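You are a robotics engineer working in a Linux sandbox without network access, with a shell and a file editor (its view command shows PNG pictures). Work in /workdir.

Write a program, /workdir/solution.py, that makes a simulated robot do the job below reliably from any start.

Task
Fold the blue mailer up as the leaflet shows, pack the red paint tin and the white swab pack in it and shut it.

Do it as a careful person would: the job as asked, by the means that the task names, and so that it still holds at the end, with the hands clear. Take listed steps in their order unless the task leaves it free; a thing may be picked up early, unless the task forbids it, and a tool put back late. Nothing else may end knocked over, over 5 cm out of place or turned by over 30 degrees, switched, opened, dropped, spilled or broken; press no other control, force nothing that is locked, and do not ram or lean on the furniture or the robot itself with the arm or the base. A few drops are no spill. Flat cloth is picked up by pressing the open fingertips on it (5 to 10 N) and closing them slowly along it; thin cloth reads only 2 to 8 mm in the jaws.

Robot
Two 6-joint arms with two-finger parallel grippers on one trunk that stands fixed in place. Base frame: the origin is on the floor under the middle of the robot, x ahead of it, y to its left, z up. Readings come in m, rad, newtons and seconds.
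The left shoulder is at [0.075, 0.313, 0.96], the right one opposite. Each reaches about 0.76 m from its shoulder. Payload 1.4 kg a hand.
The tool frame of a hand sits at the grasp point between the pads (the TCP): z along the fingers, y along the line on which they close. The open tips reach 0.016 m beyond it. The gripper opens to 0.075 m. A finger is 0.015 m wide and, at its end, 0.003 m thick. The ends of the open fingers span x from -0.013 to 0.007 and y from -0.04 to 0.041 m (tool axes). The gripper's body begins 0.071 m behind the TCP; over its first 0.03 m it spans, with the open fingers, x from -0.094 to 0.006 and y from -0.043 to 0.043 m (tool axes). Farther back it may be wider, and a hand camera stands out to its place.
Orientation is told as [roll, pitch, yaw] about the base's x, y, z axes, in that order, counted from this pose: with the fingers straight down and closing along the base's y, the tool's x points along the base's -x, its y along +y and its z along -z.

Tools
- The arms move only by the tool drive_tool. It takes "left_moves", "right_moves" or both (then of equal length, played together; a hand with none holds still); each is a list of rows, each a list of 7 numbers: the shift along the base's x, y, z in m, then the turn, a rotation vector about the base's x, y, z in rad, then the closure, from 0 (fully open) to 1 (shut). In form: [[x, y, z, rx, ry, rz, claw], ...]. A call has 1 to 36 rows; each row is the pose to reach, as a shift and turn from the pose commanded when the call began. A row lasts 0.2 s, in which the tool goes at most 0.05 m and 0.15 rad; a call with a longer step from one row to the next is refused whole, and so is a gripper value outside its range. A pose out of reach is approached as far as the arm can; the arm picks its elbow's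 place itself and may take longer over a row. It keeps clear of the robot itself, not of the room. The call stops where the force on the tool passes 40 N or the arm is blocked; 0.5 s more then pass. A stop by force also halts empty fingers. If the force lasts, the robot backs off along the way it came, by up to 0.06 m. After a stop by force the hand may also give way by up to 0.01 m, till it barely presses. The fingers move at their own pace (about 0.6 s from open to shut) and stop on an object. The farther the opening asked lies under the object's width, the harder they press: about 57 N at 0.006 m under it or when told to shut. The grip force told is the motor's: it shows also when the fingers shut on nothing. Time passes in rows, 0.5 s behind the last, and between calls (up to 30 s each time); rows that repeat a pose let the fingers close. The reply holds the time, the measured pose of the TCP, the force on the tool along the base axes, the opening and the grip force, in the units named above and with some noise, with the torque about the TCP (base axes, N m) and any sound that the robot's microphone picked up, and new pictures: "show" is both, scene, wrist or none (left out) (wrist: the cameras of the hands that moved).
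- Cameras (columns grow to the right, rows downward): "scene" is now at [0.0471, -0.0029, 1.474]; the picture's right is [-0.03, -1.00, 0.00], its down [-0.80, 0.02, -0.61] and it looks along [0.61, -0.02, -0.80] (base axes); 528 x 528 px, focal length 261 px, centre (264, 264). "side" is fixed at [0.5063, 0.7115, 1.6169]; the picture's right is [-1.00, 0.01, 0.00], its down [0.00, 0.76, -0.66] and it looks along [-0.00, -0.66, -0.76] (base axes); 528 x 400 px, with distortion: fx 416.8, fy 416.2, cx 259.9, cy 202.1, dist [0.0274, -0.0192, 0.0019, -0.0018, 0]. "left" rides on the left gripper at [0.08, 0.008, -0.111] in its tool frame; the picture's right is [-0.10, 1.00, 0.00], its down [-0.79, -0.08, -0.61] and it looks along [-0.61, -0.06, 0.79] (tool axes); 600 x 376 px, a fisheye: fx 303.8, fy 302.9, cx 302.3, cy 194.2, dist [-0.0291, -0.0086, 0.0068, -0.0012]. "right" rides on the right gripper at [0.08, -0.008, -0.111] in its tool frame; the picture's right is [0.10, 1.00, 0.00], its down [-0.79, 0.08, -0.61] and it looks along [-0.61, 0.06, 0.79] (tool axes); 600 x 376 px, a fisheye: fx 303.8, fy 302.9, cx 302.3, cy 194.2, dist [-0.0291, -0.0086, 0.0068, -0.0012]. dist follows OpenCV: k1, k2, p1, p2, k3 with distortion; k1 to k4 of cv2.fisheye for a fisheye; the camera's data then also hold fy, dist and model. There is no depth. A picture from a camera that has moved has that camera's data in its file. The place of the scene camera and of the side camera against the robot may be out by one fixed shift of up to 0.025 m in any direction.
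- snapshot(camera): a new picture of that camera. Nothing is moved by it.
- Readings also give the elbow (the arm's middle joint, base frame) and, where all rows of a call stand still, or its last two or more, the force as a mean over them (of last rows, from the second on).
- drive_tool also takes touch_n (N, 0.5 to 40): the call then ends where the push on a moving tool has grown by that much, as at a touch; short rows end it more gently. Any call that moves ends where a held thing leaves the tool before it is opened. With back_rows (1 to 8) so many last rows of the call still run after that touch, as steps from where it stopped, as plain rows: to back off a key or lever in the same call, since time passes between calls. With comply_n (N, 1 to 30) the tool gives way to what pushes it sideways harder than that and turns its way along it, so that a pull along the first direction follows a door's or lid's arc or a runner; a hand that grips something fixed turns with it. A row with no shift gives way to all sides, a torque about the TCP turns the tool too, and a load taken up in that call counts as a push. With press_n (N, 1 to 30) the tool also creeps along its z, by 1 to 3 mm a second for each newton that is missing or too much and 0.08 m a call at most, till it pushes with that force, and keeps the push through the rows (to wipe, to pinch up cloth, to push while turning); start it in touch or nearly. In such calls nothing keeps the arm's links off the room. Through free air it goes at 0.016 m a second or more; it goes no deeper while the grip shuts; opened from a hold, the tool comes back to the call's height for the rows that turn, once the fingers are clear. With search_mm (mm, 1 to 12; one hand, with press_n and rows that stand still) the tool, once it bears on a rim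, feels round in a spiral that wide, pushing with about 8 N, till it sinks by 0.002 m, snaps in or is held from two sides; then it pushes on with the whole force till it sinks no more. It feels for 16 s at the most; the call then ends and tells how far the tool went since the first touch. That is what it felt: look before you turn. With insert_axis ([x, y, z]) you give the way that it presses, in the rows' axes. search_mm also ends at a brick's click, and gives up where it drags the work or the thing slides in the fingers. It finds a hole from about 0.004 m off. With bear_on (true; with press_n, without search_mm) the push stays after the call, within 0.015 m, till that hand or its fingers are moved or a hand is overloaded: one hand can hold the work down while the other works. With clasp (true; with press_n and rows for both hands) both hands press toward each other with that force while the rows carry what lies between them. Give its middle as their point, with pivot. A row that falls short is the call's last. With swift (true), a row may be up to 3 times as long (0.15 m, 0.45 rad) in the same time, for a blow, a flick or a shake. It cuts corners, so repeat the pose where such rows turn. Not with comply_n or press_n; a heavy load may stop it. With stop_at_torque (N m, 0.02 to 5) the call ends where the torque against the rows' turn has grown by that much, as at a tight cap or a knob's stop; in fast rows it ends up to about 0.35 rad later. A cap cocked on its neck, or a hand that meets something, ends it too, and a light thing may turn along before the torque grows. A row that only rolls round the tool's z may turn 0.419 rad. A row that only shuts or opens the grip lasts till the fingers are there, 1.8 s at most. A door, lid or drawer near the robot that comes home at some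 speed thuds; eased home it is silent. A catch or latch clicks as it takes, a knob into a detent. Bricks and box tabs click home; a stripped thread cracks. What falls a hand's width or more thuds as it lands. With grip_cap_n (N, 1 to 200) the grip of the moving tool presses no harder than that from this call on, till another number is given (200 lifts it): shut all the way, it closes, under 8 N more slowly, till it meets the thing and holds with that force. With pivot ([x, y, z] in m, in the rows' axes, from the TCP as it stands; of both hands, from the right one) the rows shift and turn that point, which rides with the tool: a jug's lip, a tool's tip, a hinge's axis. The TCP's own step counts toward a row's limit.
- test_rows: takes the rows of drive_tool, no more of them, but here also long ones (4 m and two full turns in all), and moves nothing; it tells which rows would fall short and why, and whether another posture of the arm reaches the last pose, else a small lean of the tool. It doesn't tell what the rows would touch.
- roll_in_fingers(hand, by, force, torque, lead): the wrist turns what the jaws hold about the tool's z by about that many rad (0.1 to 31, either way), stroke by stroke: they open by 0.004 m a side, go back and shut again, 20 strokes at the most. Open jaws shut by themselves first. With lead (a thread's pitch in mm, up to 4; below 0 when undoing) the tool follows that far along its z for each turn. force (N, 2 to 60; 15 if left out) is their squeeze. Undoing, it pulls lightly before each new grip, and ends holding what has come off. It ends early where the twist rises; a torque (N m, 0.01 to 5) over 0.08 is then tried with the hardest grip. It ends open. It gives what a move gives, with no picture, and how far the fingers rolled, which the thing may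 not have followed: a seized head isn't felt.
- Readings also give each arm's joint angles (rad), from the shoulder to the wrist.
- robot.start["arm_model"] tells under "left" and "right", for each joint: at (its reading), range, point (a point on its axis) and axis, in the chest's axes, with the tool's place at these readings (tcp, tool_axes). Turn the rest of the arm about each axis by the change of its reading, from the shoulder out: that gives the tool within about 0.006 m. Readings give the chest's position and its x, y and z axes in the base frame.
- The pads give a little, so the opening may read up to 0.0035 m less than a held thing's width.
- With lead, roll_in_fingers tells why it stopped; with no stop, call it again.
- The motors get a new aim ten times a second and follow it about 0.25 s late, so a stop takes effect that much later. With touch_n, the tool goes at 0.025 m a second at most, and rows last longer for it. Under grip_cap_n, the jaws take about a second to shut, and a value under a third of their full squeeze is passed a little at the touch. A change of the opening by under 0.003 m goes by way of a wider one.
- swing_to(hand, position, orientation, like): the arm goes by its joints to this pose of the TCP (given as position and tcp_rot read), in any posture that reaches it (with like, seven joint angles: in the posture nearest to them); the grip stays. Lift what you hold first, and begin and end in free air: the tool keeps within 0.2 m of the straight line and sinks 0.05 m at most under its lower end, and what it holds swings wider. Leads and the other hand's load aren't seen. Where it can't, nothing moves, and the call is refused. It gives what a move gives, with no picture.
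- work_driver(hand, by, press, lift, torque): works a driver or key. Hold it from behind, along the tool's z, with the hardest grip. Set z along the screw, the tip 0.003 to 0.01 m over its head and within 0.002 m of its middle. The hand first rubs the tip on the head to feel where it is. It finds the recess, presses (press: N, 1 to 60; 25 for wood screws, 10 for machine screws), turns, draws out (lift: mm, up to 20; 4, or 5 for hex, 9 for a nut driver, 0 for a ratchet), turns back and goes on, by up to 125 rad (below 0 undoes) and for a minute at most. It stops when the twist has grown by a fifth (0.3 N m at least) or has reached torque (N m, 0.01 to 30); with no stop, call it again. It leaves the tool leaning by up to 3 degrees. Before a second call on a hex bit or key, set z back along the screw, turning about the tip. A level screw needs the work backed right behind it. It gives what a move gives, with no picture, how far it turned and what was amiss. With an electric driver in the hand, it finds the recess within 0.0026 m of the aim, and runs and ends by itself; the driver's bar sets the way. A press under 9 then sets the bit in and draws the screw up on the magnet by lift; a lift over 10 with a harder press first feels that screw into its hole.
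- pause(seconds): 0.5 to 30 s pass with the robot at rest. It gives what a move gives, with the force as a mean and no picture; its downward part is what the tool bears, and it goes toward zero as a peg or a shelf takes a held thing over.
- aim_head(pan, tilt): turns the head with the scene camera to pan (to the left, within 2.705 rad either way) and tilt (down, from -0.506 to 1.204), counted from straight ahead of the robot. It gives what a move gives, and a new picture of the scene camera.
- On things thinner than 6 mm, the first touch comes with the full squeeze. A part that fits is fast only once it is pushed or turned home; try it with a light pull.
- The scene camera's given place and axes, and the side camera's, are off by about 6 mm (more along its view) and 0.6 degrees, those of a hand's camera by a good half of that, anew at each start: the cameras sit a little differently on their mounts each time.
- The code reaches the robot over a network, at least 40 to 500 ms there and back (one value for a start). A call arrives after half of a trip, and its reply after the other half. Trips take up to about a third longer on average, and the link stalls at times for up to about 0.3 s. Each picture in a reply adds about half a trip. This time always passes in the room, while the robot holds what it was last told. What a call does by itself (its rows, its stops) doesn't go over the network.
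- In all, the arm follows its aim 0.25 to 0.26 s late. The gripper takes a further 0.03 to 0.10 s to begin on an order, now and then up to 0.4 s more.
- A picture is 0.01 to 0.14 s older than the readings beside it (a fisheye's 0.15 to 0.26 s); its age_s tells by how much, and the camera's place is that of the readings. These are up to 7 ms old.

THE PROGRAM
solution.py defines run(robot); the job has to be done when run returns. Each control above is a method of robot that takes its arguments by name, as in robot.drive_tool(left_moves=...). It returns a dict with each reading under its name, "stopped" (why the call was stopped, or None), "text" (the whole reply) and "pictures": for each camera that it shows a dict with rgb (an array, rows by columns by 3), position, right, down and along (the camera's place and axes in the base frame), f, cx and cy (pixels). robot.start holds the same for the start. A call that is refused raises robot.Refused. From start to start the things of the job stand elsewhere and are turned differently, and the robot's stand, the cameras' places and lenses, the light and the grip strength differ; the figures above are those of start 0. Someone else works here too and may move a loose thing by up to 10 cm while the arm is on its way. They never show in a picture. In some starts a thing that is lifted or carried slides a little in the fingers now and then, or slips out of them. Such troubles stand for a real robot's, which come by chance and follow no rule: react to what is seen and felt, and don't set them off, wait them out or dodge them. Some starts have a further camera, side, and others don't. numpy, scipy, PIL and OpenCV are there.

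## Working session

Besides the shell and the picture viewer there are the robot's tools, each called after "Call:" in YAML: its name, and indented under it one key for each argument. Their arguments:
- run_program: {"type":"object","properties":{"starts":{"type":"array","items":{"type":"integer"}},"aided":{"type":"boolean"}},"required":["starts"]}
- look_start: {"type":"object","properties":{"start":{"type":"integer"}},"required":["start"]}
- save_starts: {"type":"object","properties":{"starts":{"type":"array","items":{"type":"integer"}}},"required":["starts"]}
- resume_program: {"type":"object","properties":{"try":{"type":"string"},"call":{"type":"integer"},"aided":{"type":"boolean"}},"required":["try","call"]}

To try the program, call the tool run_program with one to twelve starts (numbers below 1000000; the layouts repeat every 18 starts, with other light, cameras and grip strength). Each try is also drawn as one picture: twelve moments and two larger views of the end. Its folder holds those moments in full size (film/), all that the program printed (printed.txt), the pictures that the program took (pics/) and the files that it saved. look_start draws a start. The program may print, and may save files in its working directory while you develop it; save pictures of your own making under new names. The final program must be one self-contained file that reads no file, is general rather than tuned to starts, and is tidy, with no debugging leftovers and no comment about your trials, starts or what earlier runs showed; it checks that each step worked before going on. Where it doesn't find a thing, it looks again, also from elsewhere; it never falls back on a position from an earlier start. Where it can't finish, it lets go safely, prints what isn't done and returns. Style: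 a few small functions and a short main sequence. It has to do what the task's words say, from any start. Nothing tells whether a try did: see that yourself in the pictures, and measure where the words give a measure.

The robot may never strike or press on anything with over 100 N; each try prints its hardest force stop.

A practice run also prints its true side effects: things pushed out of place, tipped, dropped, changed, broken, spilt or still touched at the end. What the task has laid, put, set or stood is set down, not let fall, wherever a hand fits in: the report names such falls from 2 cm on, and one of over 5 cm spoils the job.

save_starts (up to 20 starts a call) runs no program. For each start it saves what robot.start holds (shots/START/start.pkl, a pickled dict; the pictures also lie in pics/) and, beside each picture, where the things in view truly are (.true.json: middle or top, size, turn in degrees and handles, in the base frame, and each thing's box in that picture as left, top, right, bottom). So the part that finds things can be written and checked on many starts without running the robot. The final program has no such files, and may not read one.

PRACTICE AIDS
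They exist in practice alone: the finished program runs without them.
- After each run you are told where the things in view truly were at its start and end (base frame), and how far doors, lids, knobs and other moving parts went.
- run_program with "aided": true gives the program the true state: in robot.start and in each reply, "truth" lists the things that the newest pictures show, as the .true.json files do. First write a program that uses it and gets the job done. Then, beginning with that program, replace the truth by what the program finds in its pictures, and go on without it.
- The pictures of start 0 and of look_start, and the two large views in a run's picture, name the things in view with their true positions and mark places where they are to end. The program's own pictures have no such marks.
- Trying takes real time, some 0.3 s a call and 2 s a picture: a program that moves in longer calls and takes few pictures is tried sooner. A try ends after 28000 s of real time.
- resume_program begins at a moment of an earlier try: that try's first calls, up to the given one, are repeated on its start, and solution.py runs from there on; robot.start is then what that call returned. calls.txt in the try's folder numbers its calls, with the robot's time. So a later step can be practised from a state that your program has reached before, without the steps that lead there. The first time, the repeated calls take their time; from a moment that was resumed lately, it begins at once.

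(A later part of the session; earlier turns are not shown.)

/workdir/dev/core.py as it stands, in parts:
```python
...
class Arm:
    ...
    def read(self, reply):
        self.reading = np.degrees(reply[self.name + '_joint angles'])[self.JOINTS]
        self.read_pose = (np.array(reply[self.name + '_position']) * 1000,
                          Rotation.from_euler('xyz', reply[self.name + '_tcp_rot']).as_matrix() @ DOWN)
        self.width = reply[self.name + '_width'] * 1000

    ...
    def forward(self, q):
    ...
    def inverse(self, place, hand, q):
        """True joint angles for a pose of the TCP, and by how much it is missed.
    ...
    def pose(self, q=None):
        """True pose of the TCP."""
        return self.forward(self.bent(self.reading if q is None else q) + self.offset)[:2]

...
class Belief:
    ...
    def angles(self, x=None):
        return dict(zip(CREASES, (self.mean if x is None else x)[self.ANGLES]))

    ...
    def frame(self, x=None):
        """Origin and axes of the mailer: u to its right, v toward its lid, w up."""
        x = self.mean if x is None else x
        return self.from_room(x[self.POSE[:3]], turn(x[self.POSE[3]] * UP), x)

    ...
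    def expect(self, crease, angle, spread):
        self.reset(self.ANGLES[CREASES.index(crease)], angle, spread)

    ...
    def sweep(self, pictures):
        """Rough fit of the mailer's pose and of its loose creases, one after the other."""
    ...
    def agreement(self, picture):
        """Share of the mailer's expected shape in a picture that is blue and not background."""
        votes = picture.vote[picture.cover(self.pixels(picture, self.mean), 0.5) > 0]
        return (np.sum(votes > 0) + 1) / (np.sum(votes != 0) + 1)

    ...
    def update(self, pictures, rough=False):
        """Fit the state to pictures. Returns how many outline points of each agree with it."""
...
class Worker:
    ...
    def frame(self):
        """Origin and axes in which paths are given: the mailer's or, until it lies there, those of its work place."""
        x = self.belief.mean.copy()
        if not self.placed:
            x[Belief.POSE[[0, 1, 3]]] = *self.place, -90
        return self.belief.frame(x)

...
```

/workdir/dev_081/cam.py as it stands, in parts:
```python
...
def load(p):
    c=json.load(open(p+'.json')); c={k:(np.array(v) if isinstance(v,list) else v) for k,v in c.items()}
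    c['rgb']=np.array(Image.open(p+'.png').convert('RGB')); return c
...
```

```bash
cd /workdir; cat /tmp/wr.py | head -30; cat dev/dry.py | head -80
```

```text
import pickle,numpy as np,re,glob
G={}; exec(open('/workdir/dev/core.py').read(),G)
np.set_printoptions(precision=0,suppress=True,linewidth=200)
def states(run):
    st={}; f=open(f'/workdir/runs/{run}/states.pkl','rb')
    try:
        while 1: st.update(pickle.load(f))
    except EOFError: pass
    return st
for s,h,t,lab in ((3,'left',460.5,'leant'),(18,'left',404,'leant'),(32,'left',424,'leant'),(23,'left',463.1,''),(17,'left',585,''),(27,'left',600,''),(3,'right',489.5,'leant4'),(18,'right',431,''),(32,'right',451,''),(23,'right',493.7,'pre'),(23,'right',496.4,'leant7')):
    st=states(f'081_start{s}'); k=min(st,key=lambda x:abs(x-t)); d=pickle.loads(st[k])
    a=G['Arm'].__new__(G['Arm']); a.__dict__.update(d[h]); b=G['Belief'](); b.mean=d['B'][0]; o,f=b.frame()
    p,R,P,A=a.forward(a.bent(a.reading)+a.offset)
    print(s,h,k,lab,a.reading,*[(x-o)@f for x in P[2:]],(A[3]@f*100))
# kinematic dry run: python3 dev/dry.py START [x=350] [v] [c]   (x= forces canonical pose; c = clearances)
import sys,pickle,json,os,re,numpy as np,cv2
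D='/tmp/dry'+sys.argv[1]; os.makedirs(D,exist_ok=True); os.chdir(D)
src=re.sub(r'\nSTATE=.*\n','\n',open('/workdir/solution.py').read())
G={'DRY':True}; G.update({a.split('=')[0]:float(a.split('=')[1]) for a in sys.argv[2:] if a[0].isupper()}); exec(src,G)
Rot,turn,DOWN=G['Rotation'],G['turn'],G['DOWN']
opt=dict((a.split('=')+[1])[:2] for a in sys.argv[2:])
def cloud(gap):
    Z=np.arange(16,-72,-4.); zs=[-80,-55,-37,-12,16]; P={}
    pts=[(x,s*(gap/2+y),z) for z in Z for x in np.linspace(6,np.interp(z,zs,[-94,-94,-55,-30,-9]),3+int((16-z)/6)) for y in (0,np.interp(z,zs,[27,27,17,8,3])) for s in (-1,1)]
    pts=np.array(pts); P['tip']=pts[pts[:,2]>-5]; P['finger']=pts[pts[:,2]<=-5]
    box=lambda x,y,z,d=8: np.array([(a,b,c) for a in np.linspace(*x,2+int((x[1]-x[0])/d)) for b in np.linspace(*y,2+int((y[1]-y[0])/d)) for c in np.linspace(*z,2+int((z[1]-z[0])/d)) if a in x or b in y or c in z])
    P['body']=np.r_[box((-94,6),(-50,50),(-101,-71)),box((-80,-8),(-36,36),(-230,-101),12)]
    P['cam']=np.r_[box((62,100),(-26,26),(-140,-102)),box((-8,62),(-15,15),(-128,-108))]
    return P
def panel_dist(pts,angles):
    out={'table':pts[:,2].min()}
    for name,(rot,shift) in G['panel_frames'](angles).items():
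        q=(pts-shift)@rot; poly=np.array(G['PANELS'][name][3],np.float32); near=q[np.abs(q[:,2])<12]
        near=near[((near[:,:2]>poly.min(0)-12)&(near[:,:2]<poly.max(0)+12)).all(1)]
        if len(near):
            d=np.array([-cv2.pointPolygonTest(poly,(float(a),float(b)),True) for a,b,_ in near]); v=np.hypot(np.maximum(d,0),near[:,2])-1.5
            ins=near[d<0,2]
            out[name]=-min(ins.max(),-ins.min())-1.5 if len(ins) and ins.max()>0>ins.min() else v.min()
    return out
class R:
    class Refused(Exception): pass
    def __init__(s,n):
        s.start=pickle.load(open(f'/workdir/shots/{n}/start.pkl','rb'))
        s.T=json.load(open(f'/workdir/shots/{n}/pics/000_scene.true.json')); s.start['truth']=s.T; s.t=0
    def rep(s):
        r=dict(time=s.t,text='',stopped=None,truth=s.T)
        for h,a in s.w.arms.items():
            p,Q=a.forward(a.goal)[:2]
            r.update({h+'_position':p/1000,h+'_tcp_rot':Rot.from_matrix(Q@DOWN).as_euler('xyz'),h+'_width':max(a.gap,3)/1000,h+'_contact_force':[0,0,0],h+'_joint angles':np.radians(np.insert(a.goal,2,0))})
        return r
    def drive_tool(s,**k):
        s.t+=0.2*len(k.get('left_moves',k.get('right_moves')))+0.8
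        return s.rep()
    def pause(s,seconds): s.t+=seconds; return s.rep()
W=G['Worker']; init=W.__init__
def i2(s,robot):
    init(s,robot); robot.w=s; m=s.tr['blue mailer']
    s.belief.mean[G['Belief'].POSE]=(float(opt['x']),float(opt.get('y',0)),740,float(opt.get('yaw',-90))) if 'x' in opt else (m['centre'][0]*1000,m['centre'][1]*1000,740,m['yaw'])
W.__init__=i2
leg=W.leg
def leg2(s,ends,speed):
    from scipy.spatial import cKDTree
    a0={**s.belief.angles(),**getattr(s,'held',{})}; a1=s.belief.angles(); s.held={}
    for h,e in ends.items():
        key=tuple(np.round(np.abs(e.place),3)); s.held.update(G['HINT'].get(('m',key),G['HINT'].get(key,{})) if h=='left' else G['HINT'].get(key,{}))
    a1.update(s.held); st={h:s.here(h,ends[h].at if h in ends else None) for h in G['HANDS']}
    rows=leg(s,ends,speed); s.nleg=getattr(s,'nleg',0)+1; worst={}
    for h in ends:
        a=s.arms[h]; m=np.minimum(a.goal-a.range[:,0],a.range[:,1]-a.goal); m[2]=a.goal[2]-45
        if m.min()<9: worst[h[0]+' joint%d'%m.argmin()]=m.min()
    if 'c' in opt and s.placed:
        o,fr=s.belief.frame()
        for f in np.linspace(0,1,min(len(rows),6)+1)[1:]:
            ang={k:a0[k]+f*(a1[k]-a0[k]) for k in a0}; allp={}
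            for h in G['HANDS']:
                a=st[h]; e=ends.get(h,a); Rm=turn(f*G['turn_of'](e.hand@a.hand.T))@a.hand; p=a.place+f*(e.place-a.place)-Rm@a.at
                g=a.gap if e.gap is None else a.gap+f*(e.gap-a.gap); parts={k:v@Rm.T+p for k,v in cloud(g).items()}; allp[h]=np.concatenate(list(parts.values()))
                for k,v in parts.items():
                    for n,d in panel_dist(v,ang).items():
                        if d<dict(tip=-3,finger=-1.5).get(k,5) and not (g<1 and n=='front' and k in ('tip','finger') and abs(p[1]+59)<45 and abs(Rm[1,1])>0.7 and abs(abs((p+Rm@G['TIP'])[0])-62)<3): key=f'{h[0]} {k}/{n}'; worst[key]=min(worst.get(key,99),d)
                wp=allp[h]@fr.T+o; pl=wp[wp[:,2]<925]
                if len(pl) and pl[:,0].min()<175: worst[h[0]+' plate']=pl[:,0].min()-160
            d=cKDTree(allp['left']).query(allp['right'])[0].min()
            if d<45: worst['hands']=min(worst.get('hands',99),d)
    if worst: s.p('CLASH leg',s.nleg,{h[0]:np.round(e.place).tolist() for h,e in ends.items()},{k:round(v) for k,v in s.held.items()},' '.join(f'[{k} {v:.0f}]' for k,v in worst.items()))
    return rows
W.leg=leg2
import glob
G['DRY_TRUTH']=[t for f in glob.glob(f'/workdir/shots/{sys.argv[1]}/pics/*.true.json') for d in [json.load(open(f))] for t in (d['things'] if isinstance(d,dict) else d)]
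r=R(int(sys.argv[1])); G['run'](r); print('time',round(r.t))
for l in open('out.txt'):
    if l.startswith('==') and 'q' not in opt or re.search(r'MISS ([5-9]|\d\d)',l) or 'CLASH' in l and 'c' in opt or 'v' in opt: print(l.strip().replace('CLASH ','').replace('.0',''))
```

```bash
cd /workdir; cat > /tmp/sh.py <<'E'
import sys,pickle,numpy as np,re,glob
G={}; exec(open('/workdir/dev/core.py').read(),G)
np.set_printoptions(precision=1,suppress=True,linewidth=200)
def states(run):
    st={}; f=open(f'{run}/states.pkl','rb')
    try:
        while 1: st.update(pickle.load(f))
    except EOFError: pass
    return st
for r in sys.argv[1:]:
    run=glob.glob(f'/workdir/runs/{r}')[0]; st=states(run); T={}; on=False; t=0; n=0; print('###',r)
    for l in open(run+'/out.txt'):
        if l.startswith('== shut'): on=True
        if l.startswith('t='): t=float(l[2:].split('/')[0])
        if l.startswith('LOOK'):
            for k,v in re.findall(r'(\w+)=-?\d+/(-?\d+)',l): T[k]=float(v)
            if on: break
        if l.startswith('SNAP'):
            for k,v in re.findall(r'(\w+)=(-?\d+)',l): T[k]=float(v)
            if not on: continue
            d=pickle.loads(st[min(st,key=lambda x:abs(x-t))]); a=G['Arm'].__new__(G['Arm']); a.__dict__.update(d['right']); b=G['Belief'](); b.mean=d['B'][0]; o,f=b.frame()
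            if not n: x0=float(l.split()[2])
            n+=1; o=o+f[:,1]*(float(l.split()[2])-x0)
            p,R=a.pose(); fr=G['panel_frames']({k:T[k] for k in('back','lid','tuck')})
            loc=lambda pan,s:((p+R@[0,s*a.width/2,16]-o)@f-fr[pan][1])@fr[pan][0]
            rear,front=loc('lid',-1),loc('tuck',1); z=R[:,2]@f
            qa=a.inverse(*a.aim,a.reading)[0] if 0 else None
            q=a.reading.copy()
            for _ in range(20):
                P,Q,pts,ax=a.forward(q); J=np.vstack([G['cross'](ax,P-pts).T,200*ax.T]); q=q+np.degrees(np.linalg.solve(J,np.r_[a.aim[0]-P,200*np.radians(G['turn_of'](a.aim[1]@Q.T))]))
            tau=(q-a.reading)*a.STIFFNESS; P,Q,pts,ax=a.forward(a.reading); J=G['cross'](ax,P+Q@[0,0,16]-pts)/1000; W=1/(a.STIFFNESS*a.FRICTION)
            F=np.linalg.lstsq(J*W[:,None],tau*W,rcond=None)[0]@f
            print('b%.0f l%.0f t%.0f  rear a=%.0f off=%.0f  front s=%.0f off=%.0f gap %.0f pitch %.0f F'%(T['back'],T['lid'],T['tuck'],239-rear[1],-rear[2]-1.5,front[1]-239,-front[2]-1.5,a.width,np.degrees(np.arctan2(z[1],-z[2]))),F)
E
python3 /tmp/sh.py 082_start33 082_start12 082_start26 082_start19 081_start3 081_start18
```

```text
### 082_start33
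b84 l42 t104  rear a=21 off=-1  front s=31 off=6 gap 38 pitch 3 F [-0.9  3.2 -7.1]
b84 l48 t121  rear a=30 off=-4  front s=38 off=6 gap 38 pitch 16 F [-1.5  4.5 -4.8]
b84 l48 t127  rear a=31 off=-7  front s=45 off=8 gap 38 pitch 25 F [-2.1  4.8 -5.2]
b84 l52 t131  rear a=30 off=-6  front s=46 off=9 gap 38 pitch 35 F [-2.6  4.6 -5.4]
b84 l60 t131  rear a=30 off=-5  front s=45 off=8 gap 38 pitch 44 F [-2.8  4.7 -5.8]
b84 l69 t131  rear a=29 off=-5  front s=43 off=10 gap 38 pitch 50 F [-3.2  5.1 -5.2]
b84 l73 t131  rear a=28 off=-5  front s=42 off=11 gap 38 pitch 53 F [-3.4  4.6 -3.5]
b84 l84 t90  rear a=23 off=-2  front s=16 off=12 gap 40 pitch 12 F [-0.1  0.6 -4.5]
b84 l97 t82  rear a=12 off=-1  front s=2 off=7 gap 20 pitch 6 F [ -0.8   2.4 -10.5]
### 082_start12
b86 l50 t94  rear a=23 off=3  front s=24 off=2 gap 38 pitch 6 F [-1.5  5.1 -3.8]
b86 l55 t104  rear a=27 off=5  front s=23 off=1 gap 38 pitch 14 F [-2.1  5.4 -2.2]
b86 l60 t110  rear a=27 off=8  front s=22 off=0 gap 38 pitch 22 F [-3.3  6.6 -2.7]
b86 l60 t117  rear a=29 off=3  front s=32 off=0 gap 38 pitch 32 F [-3.1  5.1 -0.8]
b86 l60 t127  rear a=30 off=-0  front s=40 off=3 gap 38 pitch 42 F [-1.9  2.3 -0.8]
b86 l66 t127  rear a=30 off=-0  front s=40 off=3 gap 38 pitch 49 F [-1.1 -0.3  0. ]
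b86 l72 t127  rear a=29 off=1  front s=38 off=4 gap 38 pitch 54 F [-0.1 -1.4 -0.3]
b86 l72 t124  rear a=28 off=-2  front s=40 off=4 gap 38 pitch 54 F [ 0.5 -1.5 -0.7]
b86 l77 t122  rear a=28 off=2  front s=34 off=2 gap 38 pitch 54 F [ 1.2 -1.6 -0.9]
b86 l84 t91  rear a=21 off=2  front s=11 off=14 gap 39 pitch 12 F [ 0.9 -0.9 -1.5]
b86 l96 t84  rear a=17 off=3  front s=-2 off=2 gap 20 pitch 7 F [-1.3  2.7 -9.5]
### 082_start26
b84 l45 t98  rear a=21 off=-5  front s=37 off=1 gap 38 pitch 10 F [-1.8  4.7 -4.5]
b84 l51 t113  rear a=27 off=-0  front s=32 off=3 gap 38 pitch 16 F [-2.2  4.7 -3. ]
b84 l56 t121  rear a=30 off=-0  front s=34 off=4 gap 38 pitch 24 F [-2.7  4.4 -1.8]
b84 l53 t130  rear a=32 off=-3  front s=45 off=5 gap 38 pitch 35 F [-1.8  0.6  0.3]
b84 l56 t134  rear a=31 off=-5  front s=47 off=8 gap 38 pitch 45 F [-1.  -2.2 -0.6]
b84 l65 t134  rear a=30 off=-4  front s=45 off=9 gap 38 pitch 51 F [-0.4 -3.9 -0.7]
b86 l74 t130  rear a=31 off=1  front s=38 off=4 gap 38 pitch 55 F [ 0.5 -4.6 -0.9]
b86 l77 t97  rear a=33 off=-1  front s=19 off=3 gap 41 pitch 13 F [ 0.7 -1.7 -1.9]
b86 l90 t123  rear a=42 off=19  front s=-1 off=-23 gap 25 pitch 14 F [ -2.5   1.1 -14.6]
### 082_start19
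b86 l51 t92  rear a=23 off=2  front s=27 off=-1 gap 38 pitch 11 F [-1.6  4.9 -3.5]
b86 l54 t103  rear a=28 off=4  front s=25 off=-2 gap 38 pitch 14 F [-1.8  5.2 -2.2]
b86 l59 t114  rear a=32 off=7  front s=26 off=-2 gap 38 pitch 23 F [-2.4  5.3 -1.5]
b86 l59 t122  rear a=33 off=3  front s=35 off=-1 gap 38 pitch 32 F [-2.3  3.8 -0.3]
b86 l59 t128  rear a=32 off=3  front s=39 off=-0 gap 38 pitch 42 F [-2.3  2.7 -1.6]
b86 l65 t128  rear a=33 off=1  front s=41 off=0 gap 38 pitch 50 F [-1.8  0.7 -1.2]
b86 l72 t128  rear a=32 off=2  front s=39 off=1 gap 38 pitch 54 F [-1.  -0.5 -1. ]
b86 l72 t126  rear a=32 off=-1  front s=42 off=2 gap 38 pitch 54 F [-0.5 -1.3 -0.8]
b86 l83 t91  rear a=26 off=1  front s=12 off=9 gap 39 pitch 12 F [ 0.8 -0.8 -1.8]
b86 l96 t83  rear a=19 off=2  front s=-2 off=-1 gap 19 pitch 7 F [-1.   2.3 -8.6]
### 081_start3
b86 l42 t99  rear a=16 off=-1  front s=27 off=2 gap 32 pitch 11 F [-2.   4.1 -4. ]
b86 l46 t99  rear a=16 off=-1  front s=26 off=2 gap 32 pitch 13 F [-2.   4.2 -5.5]
b86 l60 t95  rear a=16 off=2  front s=22 off=2 gap 32 pitch 22 F [-1.3  4.1 -3.3]
b86 l72 t95  rear a=17 off=2  front s=22 off=1 gap 32 pitch 35 F [-1.5  4.6 -1.9]
b86 l80 t95  rear a=14 off=3  front s=22 off=2 gap 31 pitch 47 F [-2.1  4.   1.6]
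b86 l80 t92  rear a=18 off=-3  front s=17 off=17 gap 39 pitch 11 F [-0.4  0.5 -3.2]
b86 l96 t83  rear a=16 off=2  front s=-2 off=2 gap 20 pitch 6 F [-1.7  2.6 -9.7]
### 081_start18
b84 l52 t93  rear a=14 off=1  front s=23 off=3 gap 31 pitch 13 F [-1.1  4.  -2.1]
b84 l64 t93  rear a=15 off=-0  front s=23 off=4 gap 31 pitch 22 F [-0.6  3.6 -1.8]
b84 l73 t79  rear a=9 off=1  front s=24 off=2 gap 31 pitch 34 F [-1.8  5.3 -1.9]
b84 l78 t71  rear a=-1 off=4  front s=25 off=4 gap 31 pitch 50 F [-1.4  5.4 -2.9]
b84 l85 t49  rear a=12 off=1  front s=26 off=10 gap 41 pitch 12 F [ 0.8 -0.9 -1. ]
b84 l92 t15  rear a=9 off=1  front s=11 off=0 gap 21 pitch 7 F [ -2.9   4.  -13.5]
```

```bash
cd /workdir; cat dev/offl.py; cat /tmp/o2.py; cat > /tmp/wg.py <<'E'
exec(open('/tmp/sh.py').read().split('for r in')[0])
for r in sys.argv[1:]:
    run=glob.glob(f'/workdir/runs/082_start{r}')[0]; st=states(run); T={}; on=False; t=0; out=''
    for l in open(run+'/out.txt'):
        if l.startswith('=='):
            on='fold_lid_wing' in l and l.split()[2]; n=0
            if on: out+=' || '
        if l.startswith('t='): t=float(l[2:].split('/')[0])
        if l.startswith('LOOK'):
            for k,v in re.findall(r'(\w+)=-?\d+/(-?\d+)',l): T[k]=float(v)
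        if l.startswith('SNAP'):
            for k,v in re.findall(r'(\w+)=(-?\d+)',l): T[k]=float(v)
            if not on: continue
            d=pickle.loads(st[min(st,key=lambda x:abs(x-t))]); a=G['Arm'].__new__(G['Arm']); a.__dict__.update(d[on]); b=G['Belief'](); b.mean=d['B'][0]; o,f=b.frame()
            p,R=a.pose(); fr=G['panel_frames']({'back':T['back'],'lid':T.get('lid',0),on+' wing':T[on[0]+'w']})[on+' wing']
            q=((p+R@[0,(1 if on=='right' else -1)*a.width/2,16]-o)@f-fr[1])@fr[0]
            out+='w%.0f r%.0f v%.0f o%.0f, '%(T[on[0]+'w'],abs(q[0])-87,q[1],-q[2]-1.5)
    print(r,out)
E
python3 /tmp/wg.py 33 18 29 6 12 17 19 22 25 26 34
```

```text
# offline replay of looks: from offl import *
import pickle,glob,time,sys,numpy as np,os
exec(open('/workdir/dev/core.py').read())
np.set_printoptions(precision=1,suppress=True,linewidth=200)
def load(f):
    d=pickle.load(open(f,'rb')); B=Belief(); n=len(d['before'][0]); B.mean[:n],B.cov[:n,:n]=d['before']; P=[]
    for name,data,ad in d['pics']:
        a=None
        if ad: a=Arm.__new__(Arm); a.__dict__.update(ad)
        P.append(Picture(name,data,a))
    return B,P,d
def short(k): return ''.join(x[0] for x in k.split()) if ' ' in k else k
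def overlay(B,P,fn='/workdir/pics/a.png'):
    ims=[]
    for p in P:
        im=p.data['rgb'].copy(); px=B.pixels(p,B.mean); s=1
        if p.name=='scene': im=cv2.resize(im[130:350,124:404],(480,376),interpolation=cv2.INTER_CUBIC); px=(px-[124,130])*[480/280,376/220]
        for o in np.split(px,CUTS): cv2.polylines(im,[np.clip(o*8,-3e4,3e4).astype(np.int32)],True,(255,255,0),1,cv2.LINE_AA,3)
        ims.append(im if p.name=='scene' else im[::-1,::-1])
    im=np.concatenate(ims,1)
    if fn: cv2.imwrite(fn,im[...,::-1])
    return im
import sys; sys.path.insert(0,'/workdir/dev')
from offl import *
class W:
    def frame(s): return s.belief.frame()
for s,t in ((3,497),(18,439),(32,458),(23,504),(17,628),(27,642),(29,412),(2,536),(3,636),(17,795),(27,805),(18,566),(29,545)):
    f=min(glob.glob(f'/workdir/runs/081_start{s}/look*.pkl'),key=lambda f:abs(float(f.split('look')[1].split('_')[0])-t))
    B,P,d=load(f); B.mean=d['after']; w=W(); w.belief=B
    print(s,t,*[(it[:3],p.name[0],np.round(r).tolist()) for it in ITEMS for p in P for r in [find_item(w,p,it)] if r])
33  || w43 r52 v191 o0, w66 r57 v191 o0, w108 r56 v190 o2, w167 r36 v194 o3,  || w33 r63 v183 o-21, w67 r69 v178 o-6, w122 r53 v185 o14, w170 r42 v191 o8, 
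18  || w35 r46 v194 o-1, w61 r48 v194 o-1, w112 r49 v192 o1, w167 r39 v194 o3,  || w33 r58 v184 o-21, w62 r63 v181 o-9, w115 r55 v187 o6, w168 r44 v192 o11, 
29  || w38 r48 v193 o-1, w64 r51 v192 o-1, w109 r50 v192 o-0, w167 r38 v194 o1,  || w30 r59 v184 o-23, w63 r66 v181 o-9, w114 r58 v184 o7, w168 r44 v193 o14, 
6  || w49 r56 v189 o-1, w23 r40 v189 o-48, w23 r-1 v194 o-56, w23 r-36 v196 o-32,  || w24 r57 v184 o-28, w60 r59 v188 o-9, w116 r58 v185 o10, w168 r42 v193 o15, 
12  || w44 r57 v191 o-4, w68 r60 v190 o-2, w111 r59 v189 o3, w168 r39 v196 o7,  || w32 r62 v184 o-26, w62 r69 v179 o-12, w114 r64 v181 o8, w168 r46 v189 o18, 
17  || w34 r53 v189 o-12, w62 r50 v193 o-3, w112 r53 v191 o2, w168 r42 v194 o7,  || w31 r60 v183 o-26, w63 r67 v180 o-11, w112 r58 v186 o5, w168 r44 v193 o13, 
19  || w34 r46 v194 o-1, w62 r47 v194 o-1, w112 r48 v192 o1, w167 r38 v195 o1,  || w32 r58 v180 o-22, w62 r65 v177 o-11, w112 r56 v185 o3, w167 r40 v188 o10, 
22  || w36 r45 v192 o1, w64 r45 v192 o1, w114 r49 v192 o2, w168 r40 v194 o2,  || w27 r56 v184 o-24, w62 r65 v180 o-11, w117 r56 v185 o7, w168 r45 v191 o12, 
25  || w36 r48 v193 o-3, w64 r51 v192 o-1, w113 r53 v190 o3, w168 r41 v194 o7,  || w30 r55 v190 o-19, w60 r59 v188 o-8, w117 r59 v183 o10, w169 r44 v191 o16, 
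26  || w34 r46 v194 o-0, w63 r46 v194 o-0, w111 r49 v192 o-0, w166 r39 v195 o-0,  || w28 r58 v185 o-25, w60 r64 v180 o-12, w116 r57 v185 o8, w169 r44 v191 o13, 
34  || w37 r51 v187 o1, w65 r52 v188 o1, w111 r52 v186 o2, w166 r34 v189 o1,  || w33 r60 v183 o-19, w64 r66 v181 o-6, w118 r55 v186 o10, w169 r42 v192 o5, 
```

```bash
cd /workdir; grep -v '^t=' runs/082_start31/out.txt | cut -c1-170 | tail -22; echo; grep -B6 -A6 '>> *[A-Za-z].*force' runs/082_start34/out.txt | cut -c1-200 | head -50; grep -v '^t=' runs/082_start34/out.txt | awk '/== roll_side right/{f=1} /== make_room/{f=0} f' | cut -c1-150
```

```text
FIND True [435.6 -48.6 739.3 -83.7] [0.439, -0.055, 0.741] -84.0
LOOK 6 lr [175,187]0.99 [439. -47. -84.] T 439 -55 -84.0 
LOOK 12 lr [216,217]0.99 [440. -50. -84.] T 439 -55 -84.0 
LOOK 17 lr [135,124]0.99 [441. -51. -84.] T 439 -55 -84.0 
LOOK 22 lr [135,127]0.99 [436. -53. -84.] T 439 -55 -84.0 
ITEM tin [-369.  221.  180.] [-369.  218.  180.] [22, 0, 0]
ITEM swab pack [328.1 256.   61.1] [317.8 256.9 149. ] [22, 0, 0]
ITEM swab pack [317.8 256.9 149. ] [307.6 261.9 148.7] [31, 0, 16.4]
TROUBLE the swab pack lies out of reach

t=398.7/908 L e 0,1,0 R 84,-29,69 e -2,-3,1 F 0,5,-11 w28.3
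SNAP 399 356 -93 -86.0 rbe=90 ri=70 ro=90 rt=90
t=401.3/919 L e -1,-1,0 R 93,-28,70 e -2,-2,-1 F 2,-1,-1 w8.4
t=402.3/922 L e -1,-1,-1 R 92,-28,71 e -1,-2,0 F 0,1,0 w12.5
t=403.5/925 L e 0,0,0 R 93,-27,71 e -1,-1,0 F 2,0,0 w8.9
t=406.3/935 L e 0,0,0 R 94,38,25 e 0,0,0 F 2,-3,-1 w8.9
   >> stopped in row 12 (right hand): the force on the tool passed its limit at 42 N (the readings are from after the stop); the commanded pose is now the measured one ['heard: click, click']
t=410.8/950 L e 1,1,0 R 206,-8,102 e 1,-9,-9 F 1,2,1 w0.0
LOOK 411 rs [82,204]0.88 [113,207]0.88 [365. -96. -85.] T 359 -94 -86.0 front=87/88 rfe=90/90 rt=88/81 ri=91/98 base=0/4
== make_room
LOOK 411 rs [111,204]0.90 [112,207]0.88 [366. -95. -85.] T 359 -94 -86.0 rt=88/81 ri=91/98
t=416.6/975 L -61,-65,45 e 2,-2,-1 F 0,1,-10 w2.4
t=418.0/979 L -61,-65,45 e 1,-2,-1 F -1,-3,0 w2.4
== roll_side right False
LOOK 348 rs [129,250]0.93 [ 388. -115.  -96.] T 381 -115 -96.0 rfe=89/79
LOOK 351 rs [134,214]0.94 [ 350. -105.  -90.] T 344 -104 -90.0 rfe=89/79
SNAP 356 344 -104 -90.0 lid=-4 rw=-13
LOOK 360 rs [132,209]0.93 [ 351. -105.  -89.] T 344 -104 -90.0 rfe=87/79 rw=-3/-2
SNAP 366 345 -104 -90.0 rfe=168
LOOK 370 rs [113,216]0.92 [113,216]0.92 [ 351. -105.  -90.] T 345 -104 -90.0 rfe=86/90
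SNAP 386 354 -94 -87.0 ri=5 ro=84 rt=6
TOP 28 4
TOP 58 4
TOP 89 4
TOP 101 4
SNAP 392 355 -94 -87.0 rfe=93 ri=35 rt=75
SNAP 399 356 -93 -86.0 rbe=90 ri=70 ro=90 rt=90
   >> stopped in row 12 (right hand): the force on the tool passed its limit at 42 N (the readings are from after the stop); the commanded pose is now
LOOK 411 rs [82,204]0.88 [113,207]0.88 [365. -96. -85.] T 359 -94 -86.0 front=87/88 rfe=90/90 rt=88/81 ri=91/98 base=0/4
```

```bash
cd /workdir; cp -r dev dev_082; cat > /tmp/o3.py <<'E'
import sys; sys.path.insert(0,'/workdir/dev')
from offl import *
import copy,re
from multiprocessing import Pool
cv2.setNumThreads(1)
def job(a):
    s,f,name=a; out=f'{s} {name} '
    for mean,sp in ((60,28),(55,20)):
        B,P,d=load(f); B.expect(name+' wing',mean,sp); B.sweep(P); sup=[B.update([p])[0] for p in P]
        out+='  %.0f/%.0f %.2f'%(B.angles()[name+' wing'],d['T'].get(name+' wing',-99),np.mean([B.agreement(p) for p in P]))
    return out
J=[]
for s in (6,33,18,29,12,17,19,22,25,26,34):
    L=open(f'/workdir/runs/082_start{s}/out.txt').read()
    for name in ('right','left'):
        sec=L.split('== fold_lid_wing '+name)[1].split('\n== ')[0]; t=float(re.findall(r'LOOK (\d+)',sec)[-1])
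        J.append((s,min(glob.glob(f'/workdir/runs/082_start{s}/look*.pkl'),key=lambda f:abs(float(f.split('look')[1].split('_')[0])-t)),name))
print(*Pool(os.cpu_count()).map(job,J),sep='\n'); print(os.cpu_count())
E
OMP_NUM_THREADS=1 python3 /tmp/o3.py; cat /tmp/ed.py
```

```text
6 right   21/23 0.95  21/23 0.95
6 left   92/92 0.94  92/92 0.94
33 right   91/89 0.94  90/89 0.94
33 left   91/89 0.94  91/89 0.94
18 right   91/91 0.96  91/91 0.96
18 left   90/89 0.95  90/89 0.95
29 right   89/88 0.93  89/88 0.93
29 left   90/89 0.94  90/89 0.94
12 right   95/93 0.94  94/93 0.95
12 left   95/94 0.93  95/94 0.93
17 right   95/93 0.94  95/93 0.94
17 left   93/93 0.93  93/93 0.93
19 right   91/90 0.91  91/90 0.91
19 left   91/89 0.90  91/89 0.90
22 right   94/92 0.94  94/92 0.94
22 left   93/91 0.94  93/91 0.94
25 right   92/91 0.94  92/91 0.94
25 left   91/90 0.94  91/90 0.94
26 right   92/92 0.94  92/92 0.94
26 left   91/92 0.94  90/92 0.93
34 right   87/87 0.91  88/87 0.91
34 left   92/91 0.92  92/91 0.92
2
import re
def sub(fn,a,b,n=1):
    s=open(fn).read(); assert s.count(a)>=1,(fn,a); open(fn,'w').write(s.replace(a,b) if n==0 else s.replace(a,b,n))
def func(fn,name,new):
    s=open(fn).read(); m=re.search(r'^def %s\(.*?(?=^\n\n(?:def |[A-Z_]+ =|class |# )|^\ndef |\Z)'%name,s,re.S|re.M); assert m,name
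    open(fn,'w').write(s[:m.start()]+new.strip('\n')+'\n'+s[m.end():])
S='/workdir/dev/steps.py'; M='/workdir/dev/main.py'; C='/workdir/dev/core.py'; X='/workdir/dev/devx.py'
```

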